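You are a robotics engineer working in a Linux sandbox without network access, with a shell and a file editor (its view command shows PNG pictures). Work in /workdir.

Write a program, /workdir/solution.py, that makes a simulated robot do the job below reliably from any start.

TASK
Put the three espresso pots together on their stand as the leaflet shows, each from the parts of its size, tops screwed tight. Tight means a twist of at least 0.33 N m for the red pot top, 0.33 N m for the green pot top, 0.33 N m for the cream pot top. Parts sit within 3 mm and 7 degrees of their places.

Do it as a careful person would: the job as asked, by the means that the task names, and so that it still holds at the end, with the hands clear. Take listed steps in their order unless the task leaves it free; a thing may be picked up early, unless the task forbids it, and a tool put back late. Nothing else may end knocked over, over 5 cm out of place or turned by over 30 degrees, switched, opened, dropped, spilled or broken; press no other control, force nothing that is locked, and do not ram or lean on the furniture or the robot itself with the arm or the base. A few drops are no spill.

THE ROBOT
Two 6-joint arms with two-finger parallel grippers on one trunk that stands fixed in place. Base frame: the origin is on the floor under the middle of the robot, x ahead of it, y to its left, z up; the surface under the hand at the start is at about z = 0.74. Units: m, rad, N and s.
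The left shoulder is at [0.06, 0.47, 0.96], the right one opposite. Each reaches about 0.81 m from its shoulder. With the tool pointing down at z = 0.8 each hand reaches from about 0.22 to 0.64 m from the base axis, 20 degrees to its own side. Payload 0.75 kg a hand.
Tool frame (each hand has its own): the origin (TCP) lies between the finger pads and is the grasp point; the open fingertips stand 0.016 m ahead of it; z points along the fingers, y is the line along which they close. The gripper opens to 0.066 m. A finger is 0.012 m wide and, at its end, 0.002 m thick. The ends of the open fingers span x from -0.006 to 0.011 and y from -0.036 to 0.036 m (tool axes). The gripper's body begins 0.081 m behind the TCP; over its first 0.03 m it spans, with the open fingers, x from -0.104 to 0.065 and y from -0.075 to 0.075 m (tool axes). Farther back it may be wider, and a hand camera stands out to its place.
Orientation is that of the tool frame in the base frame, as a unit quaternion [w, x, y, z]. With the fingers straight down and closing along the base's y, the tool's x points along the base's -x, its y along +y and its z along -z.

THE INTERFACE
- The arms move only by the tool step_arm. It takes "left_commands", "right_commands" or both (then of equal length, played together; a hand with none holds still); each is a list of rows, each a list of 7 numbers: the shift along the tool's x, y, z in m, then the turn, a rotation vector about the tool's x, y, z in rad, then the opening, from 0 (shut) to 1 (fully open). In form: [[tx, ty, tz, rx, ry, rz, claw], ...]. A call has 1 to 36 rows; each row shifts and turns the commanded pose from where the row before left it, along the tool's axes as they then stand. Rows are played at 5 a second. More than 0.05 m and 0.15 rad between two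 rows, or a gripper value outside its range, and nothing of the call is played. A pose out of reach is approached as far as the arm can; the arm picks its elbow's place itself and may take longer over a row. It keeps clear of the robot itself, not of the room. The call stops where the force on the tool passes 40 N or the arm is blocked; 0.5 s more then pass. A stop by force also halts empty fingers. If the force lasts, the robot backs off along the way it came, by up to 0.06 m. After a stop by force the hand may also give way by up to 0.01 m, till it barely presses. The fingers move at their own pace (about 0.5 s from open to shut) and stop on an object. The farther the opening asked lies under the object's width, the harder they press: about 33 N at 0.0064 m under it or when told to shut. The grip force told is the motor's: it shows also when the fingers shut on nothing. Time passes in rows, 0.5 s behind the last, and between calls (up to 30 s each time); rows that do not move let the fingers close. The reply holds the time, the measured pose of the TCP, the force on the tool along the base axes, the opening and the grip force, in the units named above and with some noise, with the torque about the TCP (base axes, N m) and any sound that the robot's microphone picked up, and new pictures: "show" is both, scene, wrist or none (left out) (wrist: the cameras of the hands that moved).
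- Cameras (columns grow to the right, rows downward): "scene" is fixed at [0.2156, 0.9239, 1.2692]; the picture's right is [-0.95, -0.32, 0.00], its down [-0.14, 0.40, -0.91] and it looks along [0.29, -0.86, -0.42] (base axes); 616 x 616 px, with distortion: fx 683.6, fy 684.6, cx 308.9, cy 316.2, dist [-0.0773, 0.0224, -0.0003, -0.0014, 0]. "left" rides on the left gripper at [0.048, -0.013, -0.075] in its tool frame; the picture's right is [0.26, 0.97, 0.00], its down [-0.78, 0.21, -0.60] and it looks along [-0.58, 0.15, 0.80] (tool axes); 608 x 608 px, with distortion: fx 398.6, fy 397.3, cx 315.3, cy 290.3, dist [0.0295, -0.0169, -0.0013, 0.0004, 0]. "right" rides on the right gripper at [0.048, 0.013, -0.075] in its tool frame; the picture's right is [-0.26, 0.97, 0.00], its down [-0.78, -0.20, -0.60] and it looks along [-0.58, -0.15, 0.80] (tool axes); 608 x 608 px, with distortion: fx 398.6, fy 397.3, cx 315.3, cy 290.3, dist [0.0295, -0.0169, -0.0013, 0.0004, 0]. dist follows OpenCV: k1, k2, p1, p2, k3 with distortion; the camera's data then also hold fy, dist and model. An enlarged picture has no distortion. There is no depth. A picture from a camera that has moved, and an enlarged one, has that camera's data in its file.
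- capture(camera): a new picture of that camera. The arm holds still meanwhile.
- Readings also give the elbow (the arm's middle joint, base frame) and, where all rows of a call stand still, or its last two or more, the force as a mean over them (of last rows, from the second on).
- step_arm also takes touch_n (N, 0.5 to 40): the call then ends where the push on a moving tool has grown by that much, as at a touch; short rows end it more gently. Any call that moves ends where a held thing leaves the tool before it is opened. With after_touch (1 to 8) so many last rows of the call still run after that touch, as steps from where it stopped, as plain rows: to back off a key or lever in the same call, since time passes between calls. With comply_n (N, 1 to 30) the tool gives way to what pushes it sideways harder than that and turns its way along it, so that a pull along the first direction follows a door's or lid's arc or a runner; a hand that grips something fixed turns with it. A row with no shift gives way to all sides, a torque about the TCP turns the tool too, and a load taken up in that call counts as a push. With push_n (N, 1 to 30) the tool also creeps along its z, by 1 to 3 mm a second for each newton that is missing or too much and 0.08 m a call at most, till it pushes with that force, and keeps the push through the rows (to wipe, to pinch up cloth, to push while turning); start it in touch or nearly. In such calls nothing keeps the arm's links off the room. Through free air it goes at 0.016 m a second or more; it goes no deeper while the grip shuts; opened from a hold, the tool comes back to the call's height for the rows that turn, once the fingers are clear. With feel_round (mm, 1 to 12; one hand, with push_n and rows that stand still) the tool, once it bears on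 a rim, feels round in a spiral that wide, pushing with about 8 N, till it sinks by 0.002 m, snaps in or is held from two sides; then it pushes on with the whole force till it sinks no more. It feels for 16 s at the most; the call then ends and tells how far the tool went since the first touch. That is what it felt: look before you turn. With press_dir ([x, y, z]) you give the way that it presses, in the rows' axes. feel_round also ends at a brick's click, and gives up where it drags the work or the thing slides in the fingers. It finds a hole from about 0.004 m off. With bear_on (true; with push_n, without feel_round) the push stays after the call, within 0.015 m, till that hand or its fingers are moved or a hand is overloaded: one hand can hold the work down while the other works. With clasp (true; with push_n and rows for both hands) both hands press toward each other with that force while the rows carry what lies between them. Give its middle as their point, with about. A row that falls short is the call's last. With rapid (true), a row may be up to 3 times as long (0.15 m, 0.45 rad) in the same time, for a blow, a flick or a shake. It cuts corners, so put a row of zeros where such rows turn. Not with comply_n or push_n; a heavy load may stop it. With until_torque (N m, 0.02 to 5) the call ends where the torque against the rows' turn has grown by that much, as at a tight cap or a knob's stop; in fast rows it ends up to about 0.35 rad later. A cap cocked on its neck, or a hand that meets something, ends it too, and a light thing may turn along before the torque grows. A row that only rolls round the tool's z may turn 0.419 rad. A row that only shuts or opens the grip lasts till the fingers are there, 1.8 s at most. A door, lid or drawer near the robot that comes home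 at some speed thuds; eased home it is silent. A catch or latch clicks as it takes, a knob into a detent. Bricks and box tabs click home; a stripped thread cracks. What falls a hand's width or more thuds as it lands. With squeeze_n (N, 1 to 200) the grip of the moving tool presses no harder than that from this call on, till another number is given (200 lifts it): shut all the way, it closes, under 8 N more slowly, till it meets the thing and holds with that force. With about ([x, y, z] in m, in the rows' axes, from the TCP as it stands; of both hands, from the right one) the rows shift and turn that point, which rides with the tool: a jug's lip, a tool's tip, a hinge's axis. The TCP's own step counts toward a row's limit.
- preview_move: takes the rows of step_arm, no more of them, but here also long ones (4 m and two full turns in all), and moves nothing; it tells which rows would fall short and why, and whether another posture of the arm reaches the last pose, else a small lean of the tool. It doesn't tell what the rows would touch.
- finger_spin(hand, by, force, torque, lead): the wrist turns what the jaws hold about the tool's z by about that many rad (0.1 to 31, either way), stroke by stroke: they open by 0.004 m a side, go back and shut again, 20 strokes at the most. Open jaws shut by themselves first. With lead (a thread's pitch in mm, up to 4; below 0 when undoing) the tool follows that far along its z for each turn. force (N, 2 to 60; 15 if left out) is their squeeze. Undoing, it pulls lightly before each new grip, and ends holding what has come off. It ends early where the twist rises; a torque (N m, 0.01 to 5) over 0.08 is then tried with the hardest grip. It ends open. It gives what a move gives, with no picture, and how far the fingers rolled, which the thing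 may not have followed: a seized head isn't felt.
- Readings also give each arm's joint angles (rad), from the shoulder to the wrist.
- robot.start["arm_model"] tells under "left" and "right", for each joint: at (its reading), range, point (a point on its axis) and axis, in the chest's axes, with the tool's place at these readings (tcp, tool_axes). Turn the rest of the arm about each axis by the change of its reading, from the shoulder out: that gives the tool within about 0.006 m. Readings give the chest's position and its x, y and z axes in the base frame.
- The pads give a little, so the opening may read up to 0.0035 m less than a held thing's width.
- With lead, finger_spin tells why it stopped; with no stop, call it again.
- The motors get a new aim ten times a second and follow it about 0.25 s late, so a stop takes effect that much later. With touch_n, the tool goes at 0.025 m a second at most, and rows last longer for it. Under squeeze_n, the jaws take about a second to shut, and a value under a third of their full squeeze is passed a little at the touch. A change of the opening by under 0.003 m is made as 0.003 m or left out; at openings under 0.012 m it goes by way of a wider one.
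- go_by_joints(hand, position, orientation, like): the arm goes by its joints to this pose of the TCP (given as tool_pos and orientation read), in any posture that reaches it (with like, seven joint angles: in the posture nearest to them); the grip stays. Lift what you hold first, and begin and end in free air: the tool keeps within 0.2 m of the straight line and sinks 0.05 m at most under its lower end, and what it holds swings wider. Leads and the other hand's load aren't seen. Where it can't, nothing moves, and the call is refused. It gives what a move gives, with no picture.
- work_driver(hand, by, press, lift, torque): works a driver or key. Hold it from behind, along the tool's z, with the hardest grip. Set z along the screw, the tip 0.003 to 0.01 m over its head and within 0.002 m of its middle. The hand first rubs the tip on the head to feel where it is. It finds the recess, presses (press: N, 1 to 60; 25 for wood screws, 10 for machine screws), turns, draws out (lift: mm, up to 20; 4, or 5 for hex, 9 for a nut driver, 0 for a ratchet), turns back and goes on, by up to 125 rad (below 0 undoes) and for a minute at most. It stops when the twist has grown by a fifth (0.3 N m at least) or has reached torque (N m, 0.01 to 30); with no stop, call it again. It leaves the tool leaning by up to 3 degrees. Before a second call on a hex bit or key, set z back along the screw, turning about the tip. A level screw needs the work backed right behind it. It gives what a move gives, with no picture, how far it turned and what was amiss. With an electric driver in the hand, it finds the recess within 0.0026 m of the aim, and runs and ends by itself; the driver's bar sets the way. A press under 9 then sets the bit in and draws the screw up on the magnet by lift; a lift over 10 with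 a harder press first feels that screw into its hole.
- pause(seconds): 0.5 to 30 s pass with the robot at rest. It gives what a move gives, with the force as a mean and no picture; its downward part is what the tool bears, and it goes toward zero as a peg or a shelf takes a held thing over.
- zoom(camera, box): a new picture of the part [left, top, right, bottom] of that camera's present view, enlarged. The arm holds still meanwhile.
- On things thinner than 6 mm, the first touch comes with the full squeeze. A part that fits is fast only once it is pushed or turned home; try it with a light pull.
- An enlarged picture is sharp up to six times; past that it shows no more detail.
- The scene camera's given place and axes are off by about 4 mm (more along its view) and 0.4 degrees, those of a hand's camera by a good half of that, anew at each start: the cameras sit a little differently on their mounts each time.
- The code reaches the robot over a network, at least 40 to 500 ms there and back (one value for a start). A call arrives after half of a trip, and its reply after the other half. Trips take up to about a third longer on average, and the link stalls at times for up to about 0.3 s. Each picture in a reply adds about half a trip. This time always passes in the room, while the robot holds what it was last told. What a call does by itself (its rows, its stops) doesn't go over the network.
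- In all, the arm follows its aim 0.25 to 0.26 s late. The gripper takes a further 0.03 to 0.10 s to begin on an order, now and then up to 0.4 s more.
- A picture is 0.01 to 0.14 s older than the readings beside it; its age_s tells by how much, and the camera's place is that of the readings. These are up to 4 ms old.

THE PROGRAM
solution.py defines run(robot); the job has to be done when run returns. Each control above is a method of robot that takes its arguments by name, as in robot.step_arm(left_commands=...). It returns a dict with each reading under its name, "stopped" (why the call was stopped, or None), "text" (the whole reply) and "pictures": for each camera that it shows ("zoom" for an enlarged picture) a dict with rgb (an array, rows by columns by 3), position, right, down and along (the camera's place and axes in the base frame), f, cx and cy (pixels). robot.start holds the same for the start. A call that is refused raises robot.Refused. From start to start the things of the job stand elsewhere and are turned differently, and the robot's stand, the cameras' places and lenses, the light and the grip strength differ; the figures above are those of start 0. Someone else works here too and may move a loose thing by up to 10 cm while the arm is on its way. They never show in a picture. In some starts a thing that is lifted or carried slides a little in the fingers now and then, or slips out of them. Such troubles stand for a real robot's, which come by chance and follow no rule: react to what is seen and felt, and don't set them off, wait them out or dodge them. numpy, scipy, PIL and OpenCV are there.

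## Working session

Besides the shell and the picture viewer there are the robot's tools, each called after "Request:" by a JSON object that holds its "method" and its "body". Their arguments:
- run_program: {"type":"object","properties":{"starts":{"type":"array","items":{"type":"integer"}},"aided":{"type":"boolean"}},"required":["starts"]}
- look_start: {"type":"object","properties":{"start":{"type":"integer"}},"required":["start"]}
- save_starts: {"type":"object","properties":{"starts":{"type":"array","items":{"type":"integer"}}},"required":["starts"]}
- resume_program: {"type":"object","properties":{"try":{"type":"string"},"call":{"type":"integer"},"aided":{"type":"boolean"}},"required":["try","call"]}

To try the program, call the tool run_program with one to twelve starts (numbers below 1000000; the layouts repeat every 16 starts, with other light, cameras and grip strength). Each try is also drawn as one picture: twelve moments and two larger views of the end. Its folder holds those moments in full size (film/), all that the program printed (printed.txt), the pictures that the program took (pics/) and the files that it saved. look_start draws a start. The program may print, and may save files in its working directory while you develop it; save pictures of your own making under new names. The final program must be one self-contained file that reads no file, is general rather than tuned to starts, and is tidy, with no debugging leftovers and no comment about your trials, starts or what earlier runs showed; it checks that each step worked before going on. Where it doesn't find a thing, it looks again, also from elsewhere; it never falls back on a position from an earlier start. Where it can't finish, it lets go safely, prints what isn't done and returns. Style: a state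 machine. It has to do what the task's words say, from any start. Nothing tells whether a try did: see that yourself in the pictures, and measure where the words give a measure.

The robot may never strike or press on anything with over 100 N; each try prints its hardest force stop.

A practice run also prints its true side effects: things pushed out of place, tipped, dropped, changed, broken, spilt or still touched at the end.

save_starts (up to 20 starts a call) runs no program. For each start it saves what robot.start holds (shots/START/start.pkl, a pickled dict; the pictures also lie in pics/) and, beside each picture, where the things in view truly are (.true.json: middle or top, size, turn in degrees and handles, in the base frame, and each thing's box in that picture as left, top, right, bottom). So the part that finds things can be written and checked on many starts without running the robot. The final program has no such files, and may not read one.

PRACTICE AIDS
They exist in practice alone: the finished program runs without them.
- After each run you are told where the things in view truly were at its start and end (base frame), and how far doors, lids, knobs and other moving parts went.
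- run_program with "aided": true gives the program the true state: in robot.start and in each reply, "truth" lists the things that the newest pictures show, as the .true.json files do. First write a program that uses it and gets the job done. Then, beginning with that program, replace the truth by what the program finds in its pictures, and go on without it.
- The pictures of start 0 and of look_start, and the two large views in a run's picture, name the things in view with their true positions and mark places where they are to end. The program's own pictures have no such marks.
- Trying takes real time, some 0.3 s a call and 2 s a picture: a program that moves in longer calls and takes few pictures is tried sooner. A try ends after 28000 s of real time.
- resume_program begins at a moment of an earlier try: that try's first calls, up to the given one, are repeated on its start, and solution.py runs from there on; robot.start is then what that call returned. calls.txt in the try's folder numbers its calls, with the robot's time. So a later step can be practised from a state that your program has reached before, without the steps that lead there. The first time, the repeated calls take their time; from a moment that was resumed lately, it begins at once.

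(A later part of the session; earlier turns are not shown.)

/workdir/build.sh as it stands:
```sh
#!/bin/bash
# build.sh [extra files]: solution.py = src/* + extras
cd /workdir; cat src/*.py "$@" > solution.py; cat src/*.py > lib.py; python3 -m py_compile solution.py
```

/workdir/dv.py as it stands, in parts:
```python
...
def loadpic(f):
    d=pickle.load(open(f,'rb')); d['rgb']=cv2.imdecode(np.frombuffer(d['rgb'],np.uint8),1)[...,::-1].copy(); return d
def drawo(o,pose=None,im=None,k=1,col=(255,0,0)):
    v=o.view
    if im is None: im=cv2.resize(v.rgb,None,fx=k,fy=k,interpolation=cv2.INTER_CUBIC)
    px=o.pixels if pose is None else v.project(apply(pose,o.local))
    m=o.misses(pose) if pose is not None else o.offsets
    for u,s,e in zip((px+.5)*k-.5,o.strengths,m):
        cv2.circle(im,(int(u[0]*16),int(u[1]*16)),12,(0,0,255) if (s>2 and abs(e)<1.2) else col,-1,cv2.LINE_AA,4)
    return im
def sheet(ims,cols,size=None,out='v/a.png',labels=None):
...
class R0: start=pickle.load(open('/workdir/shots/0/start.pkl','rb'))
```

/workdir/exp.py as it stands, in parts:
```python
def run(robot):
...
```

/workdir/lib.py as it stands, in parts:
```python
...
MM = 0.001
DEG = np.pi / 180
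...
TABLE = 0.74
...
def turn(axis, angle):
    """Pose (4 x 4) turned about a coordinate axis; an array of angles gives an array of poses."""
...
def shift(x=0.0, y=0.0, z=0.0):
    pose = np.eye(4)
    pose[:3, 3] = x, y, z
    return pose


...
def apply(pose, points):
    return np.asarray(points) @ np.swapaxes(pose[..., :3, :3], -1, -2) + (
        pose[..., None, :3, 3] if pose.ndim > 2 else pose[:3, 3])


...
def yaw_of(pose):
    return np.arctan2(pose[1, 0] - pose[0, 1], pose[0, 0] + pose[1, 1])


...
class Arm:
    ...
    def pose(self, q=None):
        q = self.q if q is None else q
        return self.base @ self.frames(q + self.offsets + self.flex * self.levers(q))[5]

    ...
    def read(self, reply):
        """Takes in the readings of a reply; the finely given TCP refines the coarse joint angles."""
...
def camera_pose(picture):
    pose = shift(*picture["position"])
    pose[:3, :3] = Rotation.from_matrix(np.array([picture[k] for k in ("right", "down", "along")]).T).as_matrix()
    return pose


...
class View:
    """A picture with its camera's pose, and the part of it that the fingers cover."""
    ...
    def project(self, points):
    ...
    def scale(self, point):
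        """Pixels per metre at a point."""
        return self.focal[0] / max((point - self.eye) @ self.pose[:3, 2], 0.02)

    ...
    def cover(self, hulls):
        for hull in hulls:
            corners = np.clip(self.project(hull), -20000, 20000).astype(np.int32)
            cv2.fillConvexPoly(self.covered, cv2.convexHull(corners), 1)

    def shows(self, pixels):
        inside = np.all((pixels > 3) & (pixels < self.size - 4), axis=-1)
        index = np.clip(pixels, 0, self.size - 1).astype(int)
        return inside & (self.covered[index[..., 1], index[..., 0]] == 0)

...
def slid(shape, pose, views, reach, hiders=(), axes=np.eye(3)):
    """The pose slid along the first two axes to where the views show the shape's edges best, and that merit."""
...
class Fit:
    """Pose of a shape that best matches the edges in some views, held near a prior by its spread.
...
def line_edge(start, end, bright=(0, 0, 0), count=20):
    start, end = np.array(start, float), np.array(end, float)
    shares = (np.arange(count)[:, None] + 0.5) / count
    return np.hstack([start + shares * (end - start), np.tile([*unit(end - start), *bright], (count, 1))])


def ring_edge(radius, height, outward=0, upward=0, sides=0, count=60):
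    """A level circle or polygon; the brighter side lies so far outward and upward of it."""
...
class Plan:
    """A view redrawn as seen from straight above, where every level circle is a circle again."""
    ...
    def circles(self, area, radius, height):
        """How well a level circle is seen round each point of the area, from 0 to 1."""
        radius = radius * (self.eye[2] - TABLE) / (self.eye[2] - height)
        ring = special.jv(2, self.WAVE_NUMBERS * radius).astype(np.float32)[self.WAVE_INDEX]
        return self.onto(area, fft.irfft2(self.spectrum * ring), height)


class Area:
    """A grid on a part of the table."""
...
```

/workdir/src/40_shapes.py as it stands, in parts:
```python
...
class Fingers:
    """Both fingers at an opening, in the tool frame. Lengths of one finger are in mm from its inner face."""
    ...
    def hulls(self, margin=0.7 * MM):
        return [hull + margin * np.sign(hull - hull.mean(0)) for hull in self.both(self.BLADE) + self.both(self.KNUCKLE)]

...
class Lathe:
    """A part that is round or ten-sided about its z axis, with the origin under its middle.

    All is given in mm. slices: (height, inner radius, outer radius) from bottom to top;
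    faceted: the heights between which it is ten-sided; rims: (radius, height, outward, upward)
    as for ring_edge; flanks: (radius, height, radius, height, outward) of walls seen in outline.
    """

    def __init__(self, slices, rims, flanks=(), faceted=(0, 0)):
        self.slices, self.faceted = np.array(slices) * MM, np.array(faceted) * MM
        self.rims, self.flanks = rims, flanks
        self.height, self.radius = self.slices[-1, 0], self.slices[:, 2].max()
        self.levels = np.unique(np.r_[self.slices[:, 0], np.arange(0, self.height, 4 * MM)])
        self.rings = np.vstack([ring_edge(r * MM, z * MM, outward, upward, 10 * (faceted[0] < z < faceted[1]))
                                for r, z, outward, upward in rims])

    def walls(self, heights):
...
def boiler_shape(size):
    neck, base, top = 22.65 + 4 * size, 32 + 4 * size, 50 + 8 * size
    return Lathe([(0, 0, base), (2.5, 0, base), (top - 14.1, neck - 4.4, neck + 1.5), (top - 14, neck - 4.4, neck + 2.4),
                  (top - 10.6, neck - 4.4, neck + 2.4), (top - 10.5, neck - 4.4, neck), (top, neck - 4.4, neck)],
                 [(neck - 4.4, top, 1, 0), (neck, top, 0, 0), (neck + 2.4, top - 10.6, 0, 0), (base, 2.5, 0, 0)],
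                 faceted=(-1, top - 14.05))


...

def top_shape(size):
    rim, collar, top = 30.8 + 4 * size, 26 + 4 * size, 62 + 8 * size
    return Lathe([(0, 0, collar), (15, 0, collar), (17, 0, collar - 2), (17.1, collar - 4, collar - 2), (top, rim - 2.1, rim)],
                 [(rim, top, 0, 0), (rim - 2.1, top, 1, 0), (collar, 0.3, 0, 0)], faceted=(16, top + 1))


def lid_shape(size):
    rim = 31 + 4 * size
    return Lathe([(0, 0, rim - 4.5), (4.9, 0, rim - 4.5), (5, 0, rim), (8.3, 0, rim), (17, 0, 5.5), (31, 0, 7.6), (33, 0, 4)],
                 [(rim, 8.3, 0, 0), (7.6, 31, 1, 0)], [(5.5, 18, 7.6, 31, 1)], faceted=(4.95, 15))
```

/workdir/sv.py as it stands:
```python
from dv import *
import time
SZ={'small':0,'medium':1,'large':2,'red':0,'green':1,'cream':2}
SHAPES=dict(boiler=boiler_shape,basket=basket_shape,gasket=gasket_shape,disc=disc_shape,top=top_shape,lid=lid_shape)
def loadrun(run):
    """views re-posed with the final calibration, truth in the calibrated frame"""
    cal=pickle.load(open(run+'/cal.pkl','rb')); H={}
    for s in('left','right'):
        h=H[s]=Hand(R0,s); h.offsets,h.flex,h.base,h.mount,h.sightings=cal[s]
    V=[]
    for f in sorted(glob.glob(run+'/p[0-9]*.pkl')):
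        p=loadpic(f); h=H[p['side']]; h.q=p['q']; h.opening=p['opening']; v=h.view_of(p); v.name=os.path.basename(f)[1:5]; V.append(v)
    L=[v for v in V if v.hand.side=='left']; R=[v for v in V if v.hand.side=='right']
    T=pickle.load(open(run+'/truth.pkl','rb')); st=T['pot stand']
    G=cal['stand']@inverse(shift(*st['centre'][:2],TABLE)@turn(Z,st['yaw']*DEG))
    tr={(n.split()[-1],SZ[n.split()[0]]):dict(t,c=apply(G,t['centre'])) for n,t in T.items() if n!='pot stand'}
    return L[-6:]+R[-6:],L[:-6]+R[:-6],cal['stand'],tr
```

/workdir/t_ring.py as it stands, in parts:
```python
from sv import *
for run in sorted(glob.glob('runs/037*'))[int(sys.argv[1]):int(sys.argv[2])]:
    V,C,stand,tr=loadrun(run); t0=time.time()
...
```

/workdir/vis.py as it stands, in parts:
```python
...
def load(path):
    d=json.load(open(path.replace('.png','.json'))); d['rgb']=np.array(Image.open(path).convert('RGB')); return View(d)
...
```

View /workdir/v/a.png

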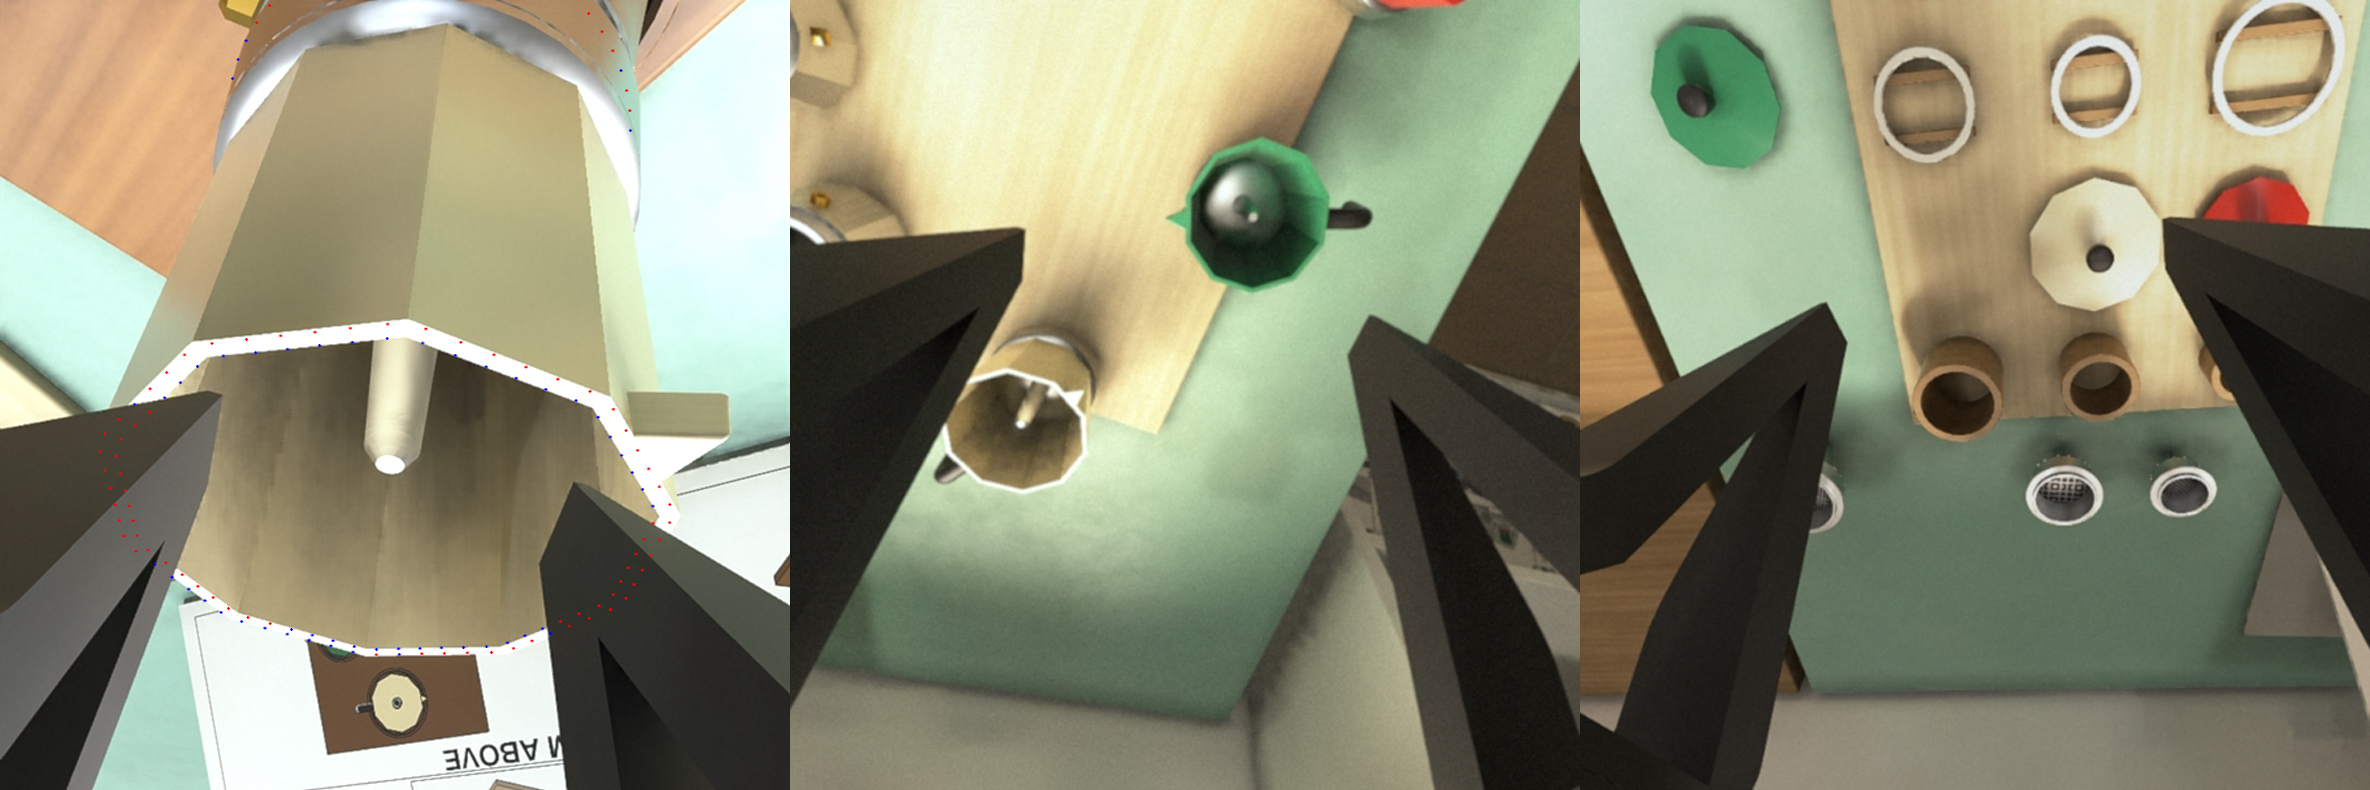

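```bash
cd /workdir; python3 - <<'E'
import re
s=open('src/40_shapes.py').read()
s=s.replace('''    as for ring_edge; flanks: (radius, height, radius, height, outward) of walls seen in outline.
    """

    def __init__(self, slices, rims, flanks=(), faceted=(0, 0)):''','''    as for ring_edge; flanks: (radius, height, radius, height, outward) of walls seen in outline;
    ribs: (radius, height, radius, height) of the edges between the ten sides.
    """

    def __init__(self, slices, rims, flanks=(), faceted=(0, 0), ribs=()):''')
s=s.replace('''        self.rings = np.vstack([ring_edge(r * MM, z * MM, outward, upward, 10 * (faceted[0] < z < faceted[1]))
                                for r, z, outward, upward in rims])
''','''        corners = turn(Z, np.arange(10) * np.pi / 5)[:, :3, :3] * MM
        self.rings = np.vstack(
            [ring_edge(r * MM, z * MM, outward, upward, 10 * (faceted[0] < z < faceted[1])) for r, z, outward, upward in rims]
            + [line_edge(corner @ [r0, 0, z0], corner @ [r1, 0, z1], count=5) for r0, z0, r1, z1 in ribs for corner in corners])
''')
open('src/40_shapes.py','w').write(s)
E
./build.sh; cat > t_top.py <<'E'
from sv import *
from scipy.optimize import minimize
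def top(k,ro=31.5,ri=29,wr=24,wz=17,col=26,colz=10,colr=2):
    rim,collar,H=ro+4*k,col+4*k,62+8*k; waist=wr+4*k
    return Lathe([(0,0,collar),(15,0,collar),(wz,0,waist),(wz+.1,waist-2.5,waist),(H,ri+4*k,rim)],
      [(rim,H,-1,0),(ri+4*k,H,1,0),(collar,.3,0,0),(waist,wz+.2,0,0)],faceted=(16,H+1),ribs=[(waist+.05,wz+.5,rim+.05,H)])
D=[]
for f,k,c in(('034_start0/p0464_left',2,(.53,-.024,.815)),('029_start0/p0359_left',0,(.380,.393,.748)),('029_start0/p0394_left',1,(.508,.337,.748)),('029_start0/p0422_left',2,(.62,.401,.748)),('021_start0/p0359_left',0,(.380,.393,.748))):
    p=loadpic('runs/'+f+'.pkl'); v=View(p,p['pose']); v.cover([apply(p['tool'],h) for h in Fingers(p['opening']).hulls()]); sh=top(k)
    P=max((slid(sh,shift(*c)@turn(Z,a),[v],.02) for a in(0,.157,.314,.471)),key=lambda f:f[1])[0]
    F=Fit(sh,P,(.005,.005,.002,.01,.01,.3),[v],np.array([2,1.5,1,.6,.5])*MM); D.append([v,k,P,F.pose]); print(round(F.support,2),F.pose[:3,3]*1e3)
x=dict(ro=31.5,ri=29,wr=24,wz=17,col=26)
def ev(x):
    F=[Fit(top(k,**x),P,(.005,.005,.002,.01,.01,.3),[v],np.array([1,.6,.5])*MM,start=Q) for v,k,P,Q in D]; return np.mean([f.support for f in F]),F
for it in range(3):
    for n in x:
        c=[(ev(dict(x,**{n:x[n]+d}))[0],x[n]+d) for d in np.array([-4,-2,-1,0,1,2,4])*(.3 if it<2 else .12)]; x[n]=round(max(c)[1],2)
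    e,F=ev(x); print(x,round(e,2),[round(f.support,2) for f in F],[round((f.pose[2,3]-d[2][2,3])*1e3,1) for f,d in zip(F,D)])
    for d,f in zip(D,F): d[3]=f.pose
sheet([drawo(f.outlines[0],f.pose,k=1.1) for f in F[:4]],2)
E
python3 t_top.py
```

```text
0.58 [533.416 -26.056 816.327]
0.49 [381.29  391.901 748.125]
0.54 [508.611 336.076 748.436]
0.6 [619.55  398.768 749.276]
0.11 [384.774 395.314 747.153]
{'ro': np.float64(31.5), 'ri': np.float64(29.0), 'wr': np.float64(24.6), 'wz': np.float64(16.4), 'col': np.float64(27.2)} 0.52 [np.float64(0.73), np.float64(0.58), np.float64(0.53), np.float64(0.64), np.float64(0.12)] [np.float64(0.6), np.float64(-0.7), np.float64(-0.3), np.float64(0.6), np.float64(-0.4)]
{'ro': np.float64(31.5), 'ri': np.float64(29.0), 'wr': np.float64(24.9), 'wz': np.float64(16.7), 'col': np.float64(27.2)} 0.55 [np.float64(0.73), np.float64(0.6), np.float64(0.61), np.float64(0.69), np.float64(0.14)] [np.float64(0.4), np.float64(-0.7), np.float64(-0.3), np.float64(0.5), np.float64(-0.5)]
{'ro': np.float64(31.62), 'ri': np.float64(29.0), 'wr': np.float64(24.9), 'wz': np.float64(16.46), 'col': np.float64(27.2)} 0.56 [np.float64(0.77), np.float64(0.59), np.float64(0.59), np.float64(0.71), np.float64(0.15)] [np.float64(0.3), np.float64(-0.8), np.float64(-0.4), np.float64(0.3), np.float64(-0.6)]
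```

View /workdir/v/a.png

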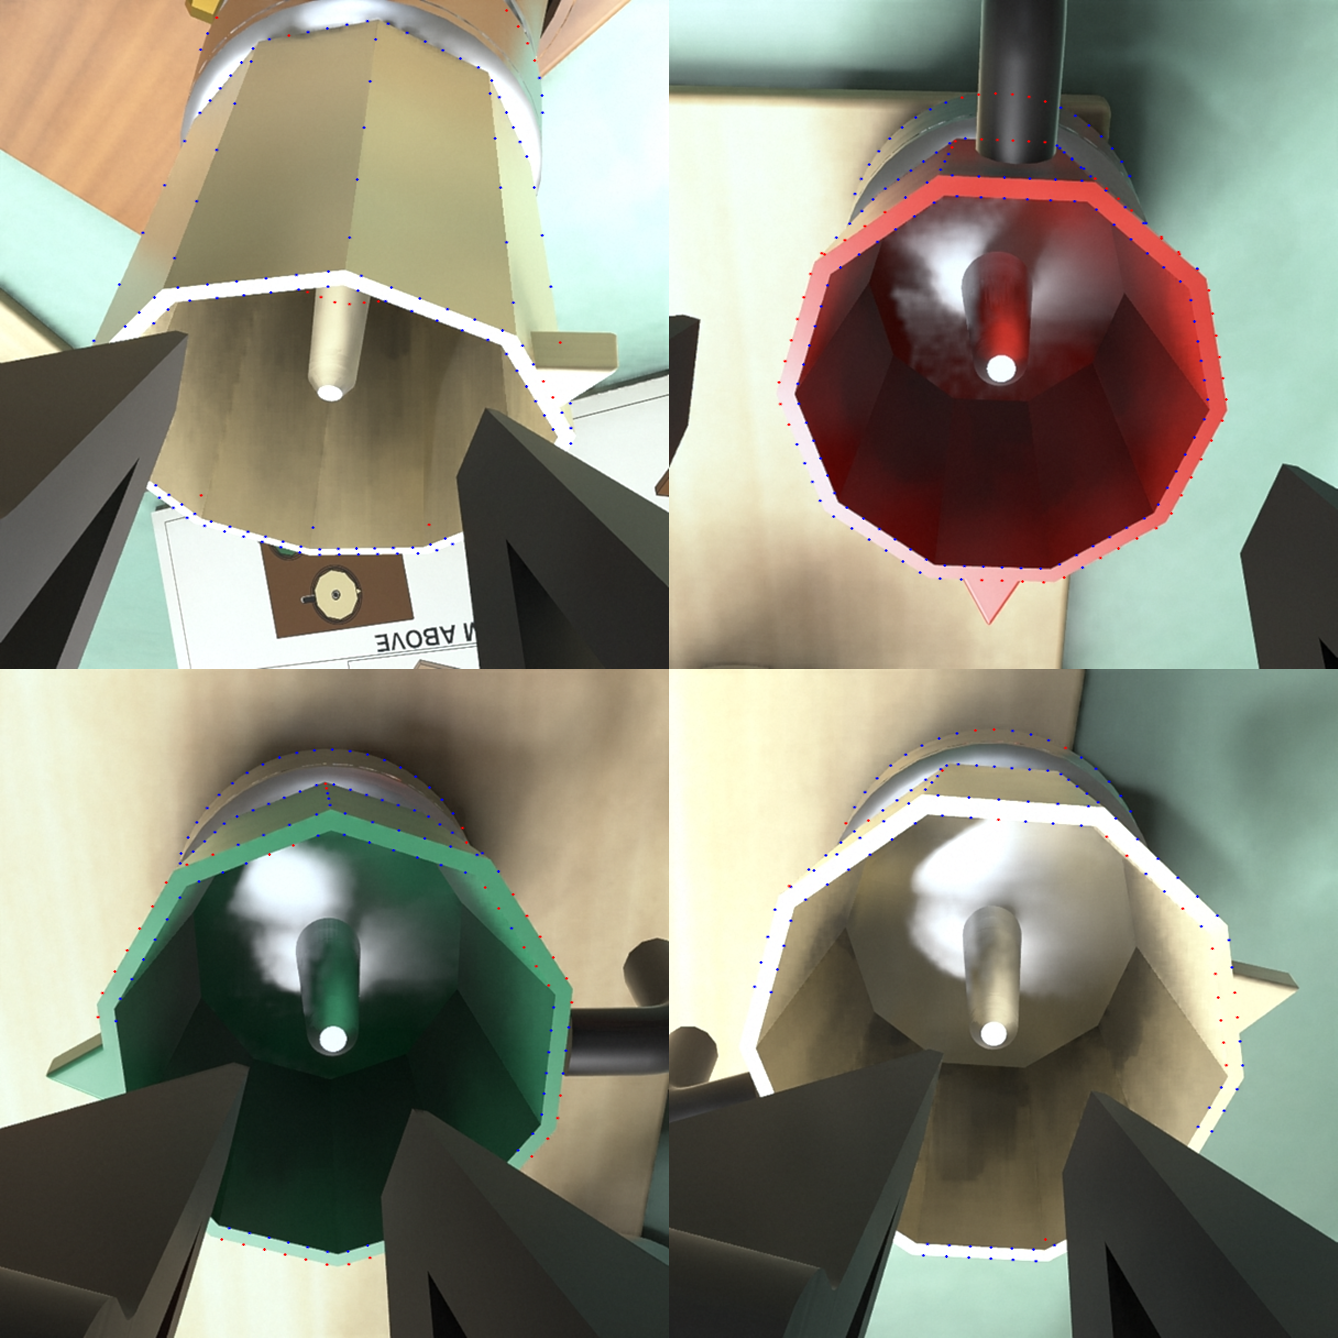

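```bash
cd /workdir; python3 - <<'E'
s=open('src/40_shapes.py').read()
a=s.index('def top_shape'); b=s.index('def lid_shape')
s=s[:a]+'''def top_shape(size):
    rim, waist, collar, top = 31.6 + 4 * size, 25 + 4 * size, 27.2 + 4 * size, 62 + 8 * size
    return Lathe([(0, 0, collar), (14.5, 0, collar), (16.4, 0, waist), (16.5, waist - 2.6, waist), (top, rim - 2.6, rim)],
                 [(rim, top, 0, 0), (rim - 2.6, top, 1, 0), (collar, 0.3, 0, 0), (waist, 16.7, 0, 0)],
                 faceted=(16, top + 1), ribs=[(waist + 0.05, 17, rim + 0.05, top)])


'''+s[b:]
s=s.replace("faceted=(-1, top - 14.05))","faceted=(-1, top - 14.05), ribs=[(base + 0.05, 2.5, neck + 1.55, top - 14.1)])")
open('src/40_shapes.py','w').write(s)
E
./build.sh; cat > t_cup.py <<'E'
from sv import *
ims=[]
V,C,stand,tr=loadrun('runs/037_start20')
# rectified mosaics
for run in('runs/037_start20','runs/037_start22'):
    V,C,stand,tr=loadrun(run)
    c=(tr['gasket',0]['c']-tr['disc',2]['c']); c=tr['gasket',0]['c']+c*2.025
    for v in V+C:
        px=v.project(c+[0,0,.02])
        if v.shows(px) and v.scale(c)>1150 and len(ims)<6 and (px>60).all() and (px<540).all():
            h=int(.135*v.scale(c)); M=np.array([[1,0,px[0]-h],[0,1,px[1]-h]],float); M[:,:2]*=2*h/640
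            ims.append(cv2.warpAffine(v.rgb,M,(640,640),flags=cv2.INTER_CUBIC|cv2.WARP_INVERSE_MAP))
    for dy in(-.088,0,.088):
        best=[]
        p=c+[0,dy,0]; vs=[v for v in V if v.shows(v.project(p+[0,0,.03])) and v.scale(p)>900]
        plans=[Plan(v) for v in vs]; area=Area(p-.02,p+.02)
        for z in np.arange(20,62,2):
            for r in np.arange(14,32,.5):
                best.append((sum(pl.circles(area,r*MM,TABLE+z*MM)+pl.circles(area,(r+4)*MM,TABLE+z*MM) for pl in plans).max()/len(plans),z,r))
        print(run[-2:],dy,len(vs),[(round(float(a),2),int(z),float(r)) for a,z,r in sorted(best)[::-1][:4]])
sheet(ims,3)
E
python3 t_cup.py
```

```text
20 -0.088 3 [(1.72, 52, 23.0), (1.69, 52, 23.5), (1.67, 52, 22.5), (1.65, 50, 23.0)]
20 0 3 [(1.58, 44, 19.0), (1.56, 42, 19.0), (1.56, 42, 19.5), (1.55, 44, 19.5)]
20 0.088 3 [(1.58, 34, 15.5), (1.57, 34, 15.0), (1.56, 36, 15.0), (1.53, 36, 15.5)]
22 -0.088 3 [(1.44, 52, 23.0), (1.44, 50, 23.0), (1.43, 52, 22.5), (1.42, 52, 23.5)]
22 0 3 [(1.18, 60, 21.5), (1.18, 60, 21.0), (1.17, 60, 22.0), (1.16, 60, 20.5)]
22 0.088 3 [(1.51, 34, 15.0), (1.5, 36, 15.0), (1.5, 36, 14.5), (1.5, 36, 14.0)]
```

View /workdir/v/a.png

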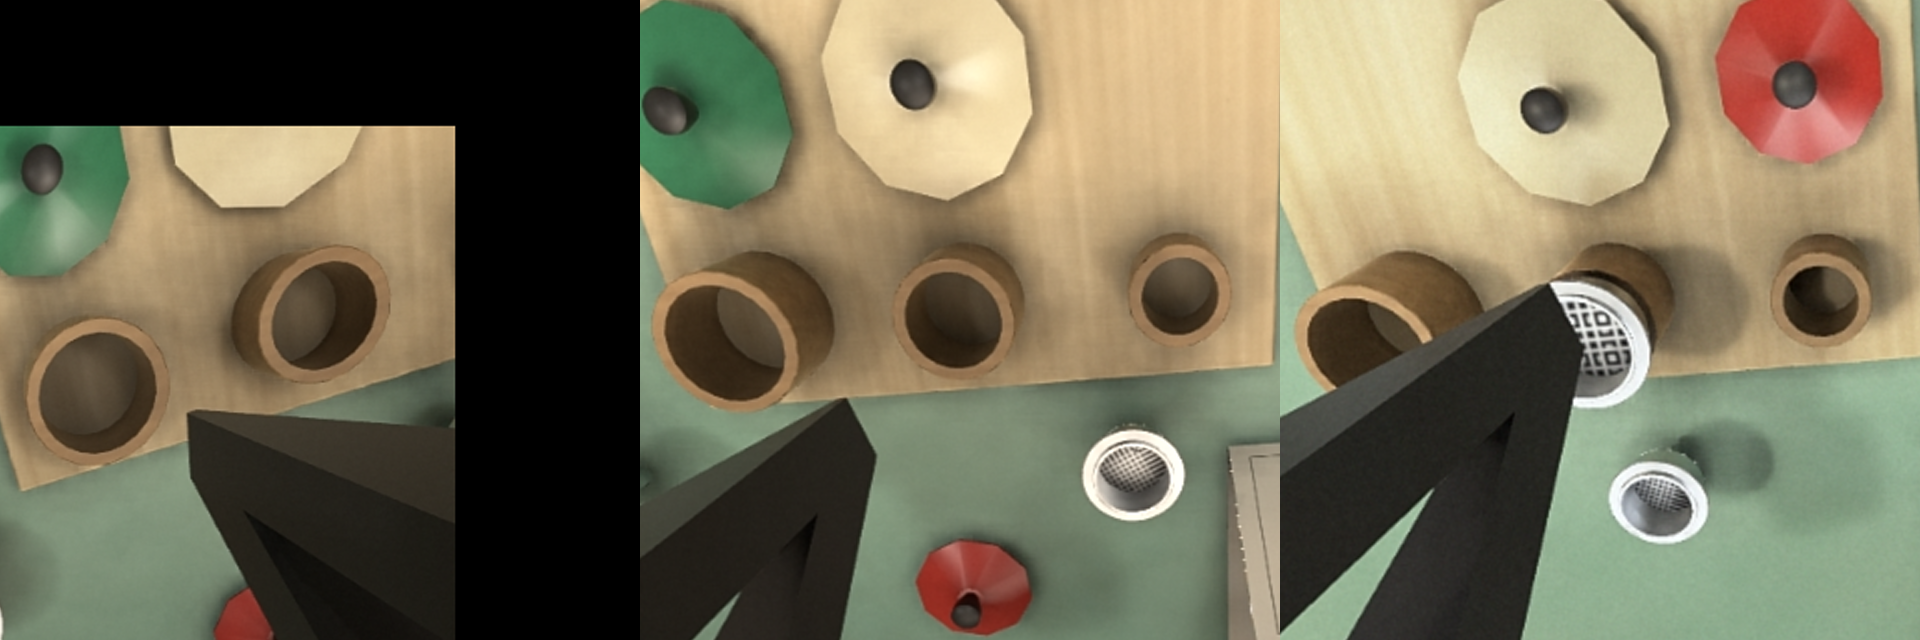

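```bash
cd /workdir; cat > t_leaf.py <<'E'
from sv import *
from scipy.optimize import least_squares
p=R0.start['pictures']['scene']; v=View(p,camera_pose(p))
def corners(x):
    P=shift(x[0],x[1],TABLE)@turn(Z,x[2])@turn(Y,x[3]); return apply(P,[(0,x[4],x[5]),(0,-x[4],x[5]),(0,x[4],0),(0,-x[4],0)])
r=least_squares(lambda x:(v.project(corners(x))-[(55,196),(183,152),(182,379),(272,305)]).ravel()*[1,1,1,1,1,1,.3,.3],[.7,-.07,0,.5,.15,.3]); print(r.x,r.fun)
ims=[]
for i in range(16):
    s=pickle.load(open(f'shots/{i}/start.pkl','rb')); ims.append(s['pictures']['scene']['rgb'][100:500,0:520])
sheet(ims,4,400,labels=range(16))
E
python3 t_leaf.py
```

```text
[ 0.681 -0.048 -0.084  0.636  0.171  0.334] [ 0.611 -0.383 -0.688  0.413 -0.537  0.523  1.973 -1.93 ]
```

View /workdir/v/a.png

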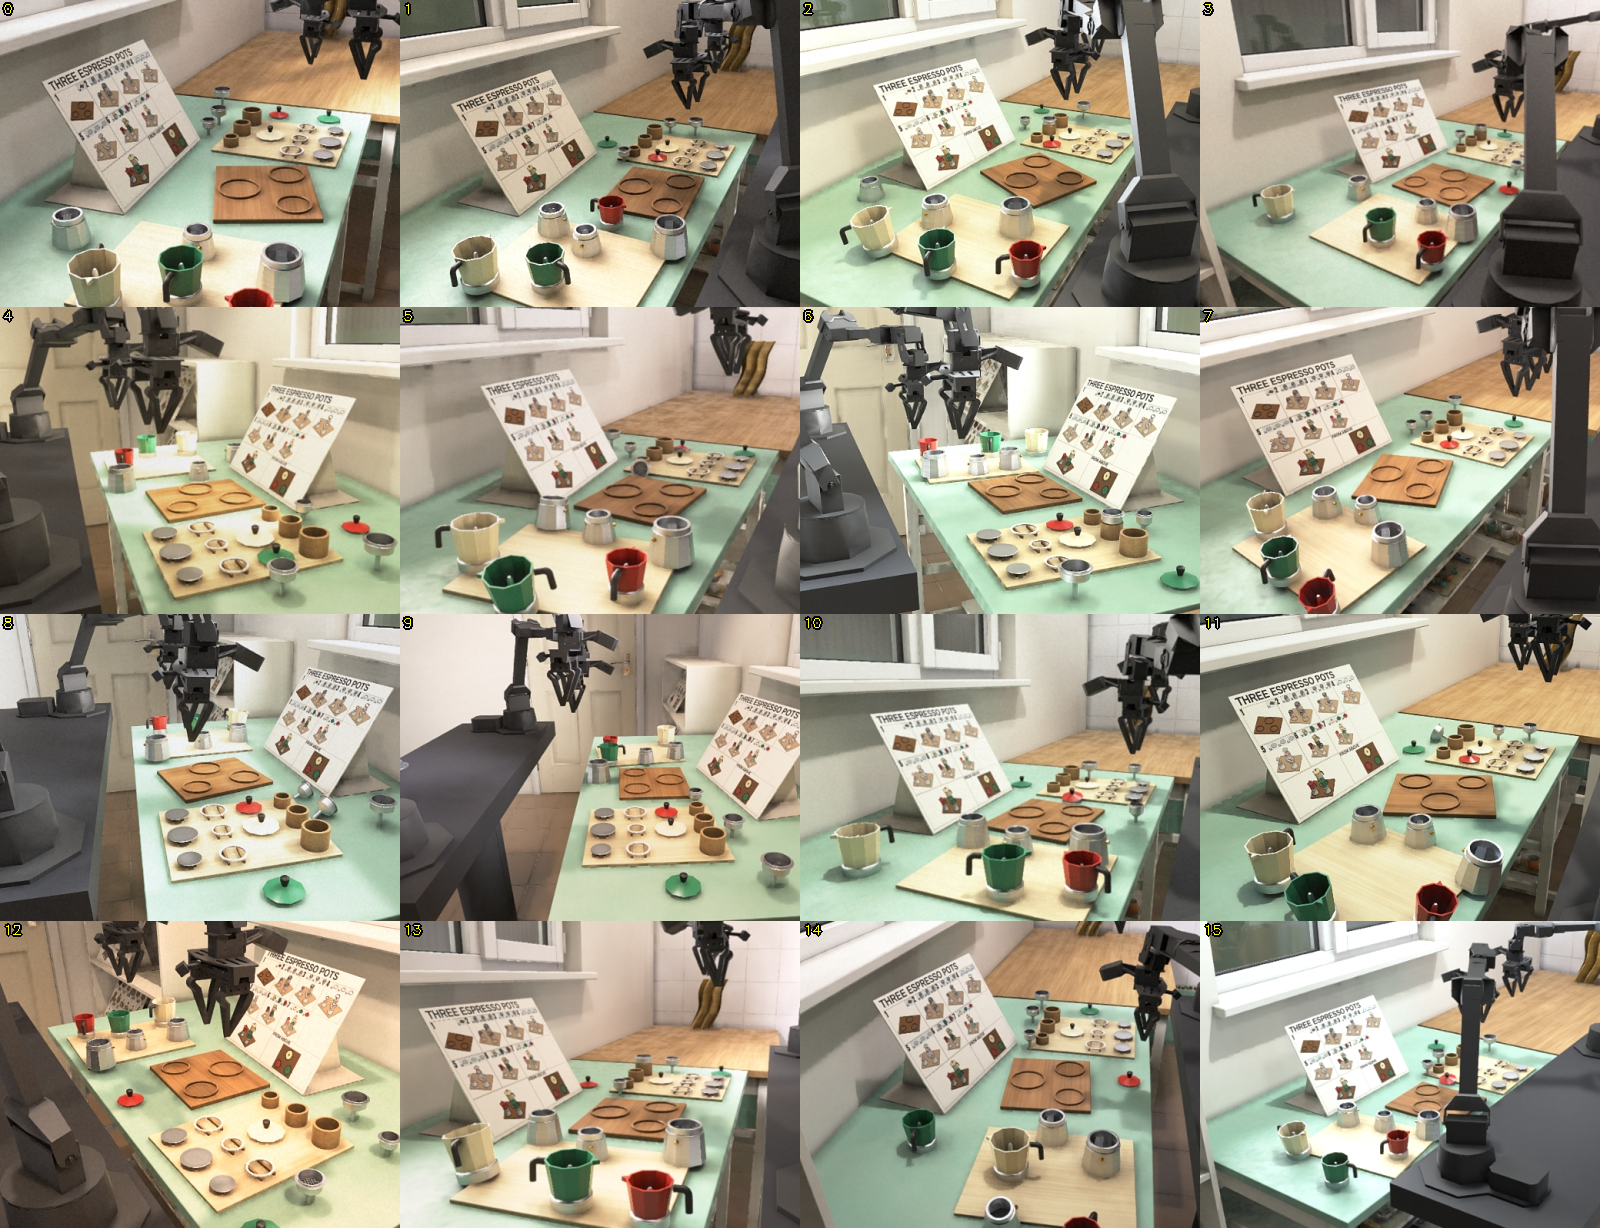

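```bash
cd /workdir; cat >> src/40_shapes.py <<'E'


def cup_shape(size):
    outer, top = 19.2 + 4 * size, 27 + 8 * size
    return Lathe([(0, outer - 4, outer), (top, outer - 4, outer)], [(outer - 4, top, 1, 0), (outer, top, 0, 0), (outer, 0.3, 0, 0)],
                 [(outer, 0, outer, top, 0)])
E
./build.sh; cat > t_leaf.py <<'E'
from sv import *
class Leaflet:
    def __init__(s,w=171,L=334,lean=.61,z=2): s.w,s.L,s.lean,s.z=w*MM,L*MM,lean,z*MM
    def edges(s,eye):
        c=apply(shift(z=s.z)@turn(Y,s.lean),[(0,s.w,0),(0,s.w,s.L),(0,-s.w,s.L),(0,-s.w,0)])
        return np.vstack([line_edge(a,b,count=40) for a,b in zip(c,np.roll(c,-1,0))])
D=[]
for run in sorted(glob.glob('runs/037*'))[:8]:
    V,C,stand,tr=loadrun(run); t0=time.time(); vs=C+[V[5],V[11]]
    r=[slid(Leaflet(),shift(.7,stand[1,3],TABLE)@turn(Z,a*DEG),vs,.12) for a in range(-20,21,4)]
    P,m=max(r,key=lambda r:r[1]); f=Fit(Leaflet(),P,[.02,.02,.002,.005,.005,.1],vs,np.array([10,7,5,3,2])*MM)
    print(run[-2:],np.round([x[1] for x in r],2),round(f.support,2),f.pose[:2,3],round(yaw_of(f.pose)/DEG,1),stand[:2,3],round(time.time()-t0,1)); D.append((vs,P,f.pose))
x=dict(w=171,L=334,lean=.61,z=2);st=dict(w=3,L=6,lean=.02,z=2)
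def ev(x):
    F=[Fit(Leaflet(**x),P,[.02,.02,.002,.005,.005,.1],vs,np.array([4,2])*MM,start=Q) for vs,P,Q in D[:3]]; return np.mean([f.support for f in F]),F
for it in range(2):
    for n in x:
        c=[(ev(dict(x,**{n:x[n]+d}))[0],x[n]+d) for d in np.array([-3,-2,-1,0,1,2,3])*st[n]*(1 if it<1 else .4)]; x[n]=round(max(c)[1],3)
    e,F=ev(x); print(x,e); D=[(a,b,f.pose) for (a,b,_),f in zip(D,F)]
sheet([drawo(o,F[0].pose) for o in F[0].outlines if len(o.local)>40][:8],4,400)
E
python3 t_leaf.py
```

```text
16 [0.57 0.6  0.63 0.63 0.65 0.73 0.71 0.69 0.67 0.62 0.55] 0.58 [ 0.725 -0.037] 0.5 [ 0.48  -0.044] 0.6
17 [0.57 0.62 0.66 0.69 0.72 0.73 0.7  0.66 0.62 0.6  0.56] 0.35 [0.69  0.112] 0.5 [0.416 0.128] 0.5
18 [0.6  0.63 0.63 0.65 0.66 0.67 0.69 0.65 0.59 0.54 0.52] 0.37 [0.67  0.053] -1.1 [0.449 0.028] 0.5
19 [0.56 0.55 0.54 0.57 0.61 0.62 0.58 0.55 0.53 0.54 0.55] 0.4 [ 0.668 -0.038] -0.7 [0.478 0.013] 0.6
20 [0.53 0.53 0.56 0.58 0.6  0.64 0.59 0.56 0.56 0.54 0.49] 0.56 [ 0.656 -0.082] -0.1 [ 0.482 -0.083] 0.5
21 [0.57 0.55 0.58 0.6  0.61 0.64 0.68 0.7  0.68 0.64 0.6 ] 0.45 [0.646 0.034] 5.2 [0.469 0.045] 0.5
22 [0.54 0.57 0.61 0.64 0.62 0.61 0.64 0.65 0.62 0.59 0.57] 0.47 [ 0.706 -0.012] 4.0 [ 0.559 -0.047] 0.7
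23 [0.54 0.57 0.59 0.61 0.62 0.58 0.58 0.56 0.55 0.56 0.59] 0.23 [0.756 0.066] -2.9 [0.585 0.076] 0.8
{'w': np.int64(165), 'L': np.int64(322), 'lean': np.float64(0.55), 'z': np.int64(-4)} 0.5168540513895414
{'w': np.float64(162.6), 'L': np.float64(319.6), 'lean': np.float64(0.534), 'z': np.float64(-6.4)} 0.5583837780397478
```

View /workdir/v/a.png

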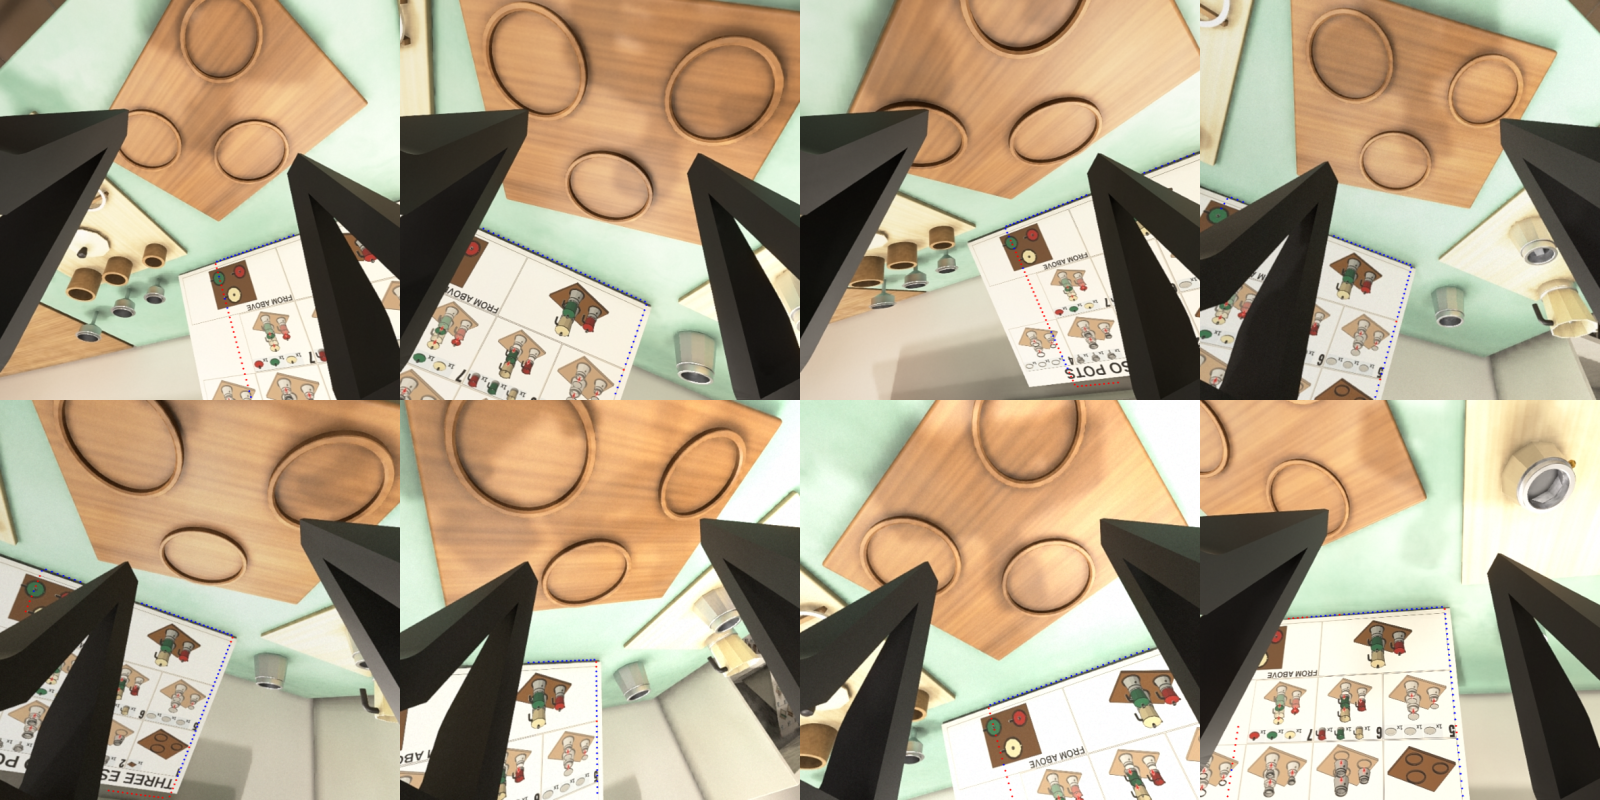

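```bash
cd /workdir; sed -i 's/w=171,L=334,lean=.61,z=2/w=205,L=305,lean=.53,z=2/g' t_leaf.py; python3 t_leaf.py
```

```text
16 [0.53 0.55 0.62 0.68 0.69 0.76 0.67 0.61 0.56 0.54 0.53] 0.73 [ 0.723 -0.072] 0.1 [ 0.48  -0.044] 0.7
17 [0.52 0.54 0.6  0.62 0.66 0.73 0.73 0.72 0.65 0.57 0.5 ] 0.74 [0.679 0.153] 2.3 [0.416 0.128] 0.5
18 [0.57 0.6  0.67 0.74 0.77 0.68 0.62 0.56 0.51 0.52 0.48] 0.61 [0.651 0.007] -3.3 [0.449 0.028] 0.5
19 [0.51 0.53 0.56 0.57 0.57 0.55 0.54 0.57 0.55 0.54 0.54] 0.81 [ 0.655 -0.083] -4.8 [0.478 0.013] 0.5
20 [0.52 0.5  0.53 0.55 0.6  0.65 0.6  0.59 0.55 0.5  0.48] 0.67 [ 0.651 -0.046] 1.0 [ 0.482 -0.083] 0.5
21 [0.55 0.54 0.57 0.63 0.68 0.71 0.66 0.66 0.6  0.54 0.57] 0.73 [ 0.645 -0.011] 4.4 [0.469 0.045] 0.5
22 [0.51 0.52 0.53 0.6  0.65 0.67 0.67 0.65 0.6  0.55 0.55] 0.67 [ 0.708 -0.072] 4.0 [ 0.559 -0.047] 0.6
23 [0.57 0.56 0.56 0.55 0.59 0.62 0.59 0.57 0.57 0.59 0.6 ] 0.4 [0.766 0.099] -1.5 [0.585 0.076] 0.7
{'w': np.int64(211), 'L': np.int64(323), 'lean': np.float64(0.53), 'z': np.int64(2)} 0.8693952738427453
{'w': np.float64(211.0), 'L': np.float64(327.8), 'lean': np.float64(0.522), 'z': np.float64(4.4)} 0.8880055864045634
```

View /workdir/v/a.png

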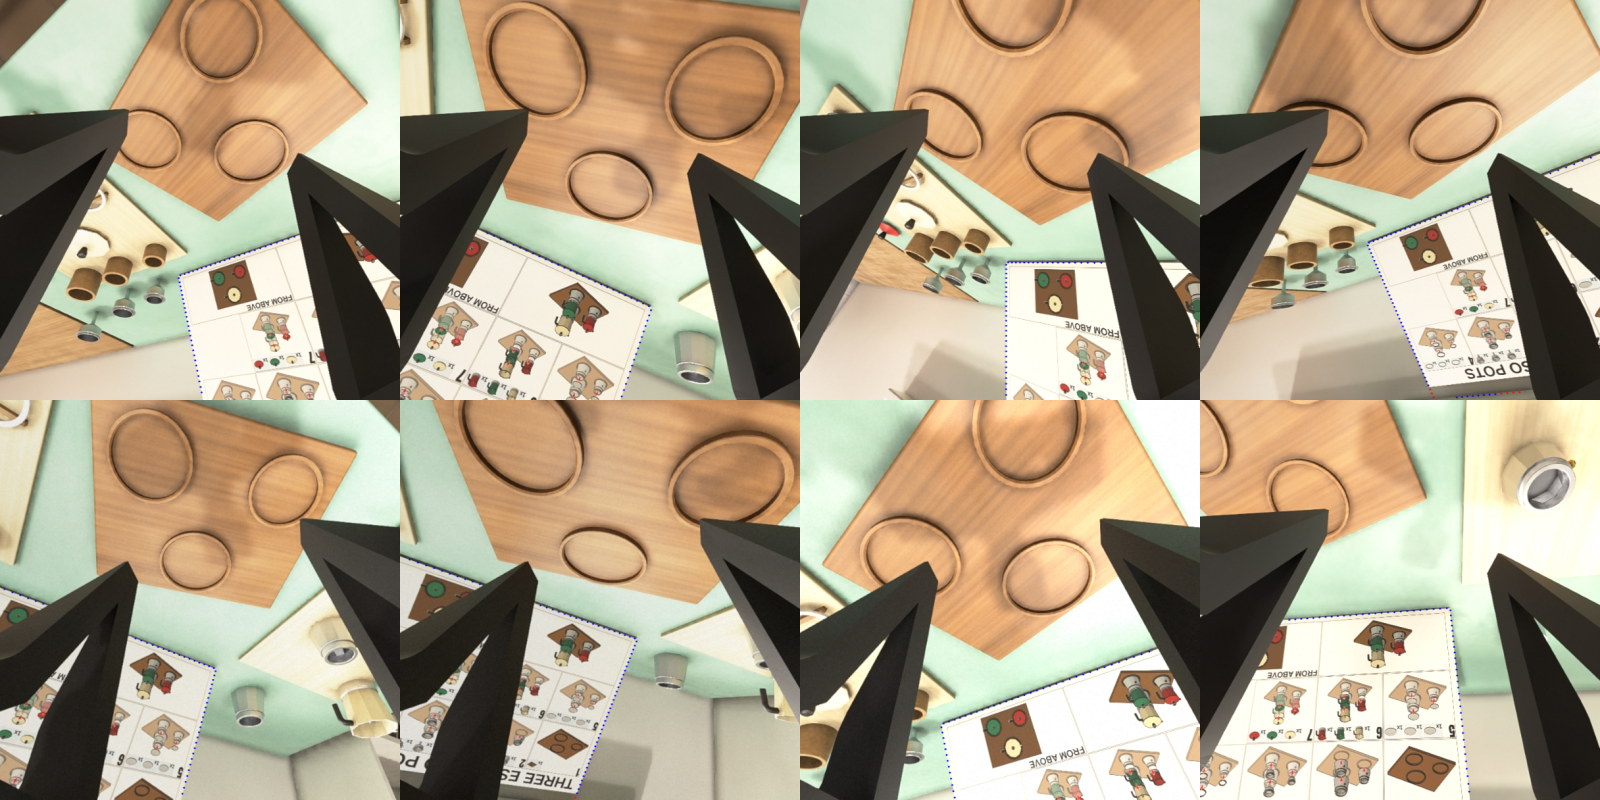

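```bash
cd /workdir; cat > t_wall.py <<'E'
from sv import *
ims=[]
for i,lx in((0,.714),(2,.651),(5,.65),(7,.766)):
    p=pickle.load(open(f'shots/{i}/start.pkl','rb'))['pictures']['scene']; v=View(p,camera_pose(p)); im=cv2.resize(v.rgb,None,fx=1.3,fy=1.3)
    for x,z,c in[(x,.74,(255,0,0)) for x in(.85,.9,.95,1.)]+[(x,1.05,(0,0,255)) for x in(.8,.85,.9,.95,1.)]:
        u=v.project([(x,y,z) for y in np.linspace(-.6,.5,30)])*1.3
        cv2.polylines(im,[u.astype(np.int32)],False,c,1,cv2.LINE_AA)
    ims.append(im[:560,:600])
sheet(ims,4,480)
E
python3 t_wall.py
```

```text
(no output)
```

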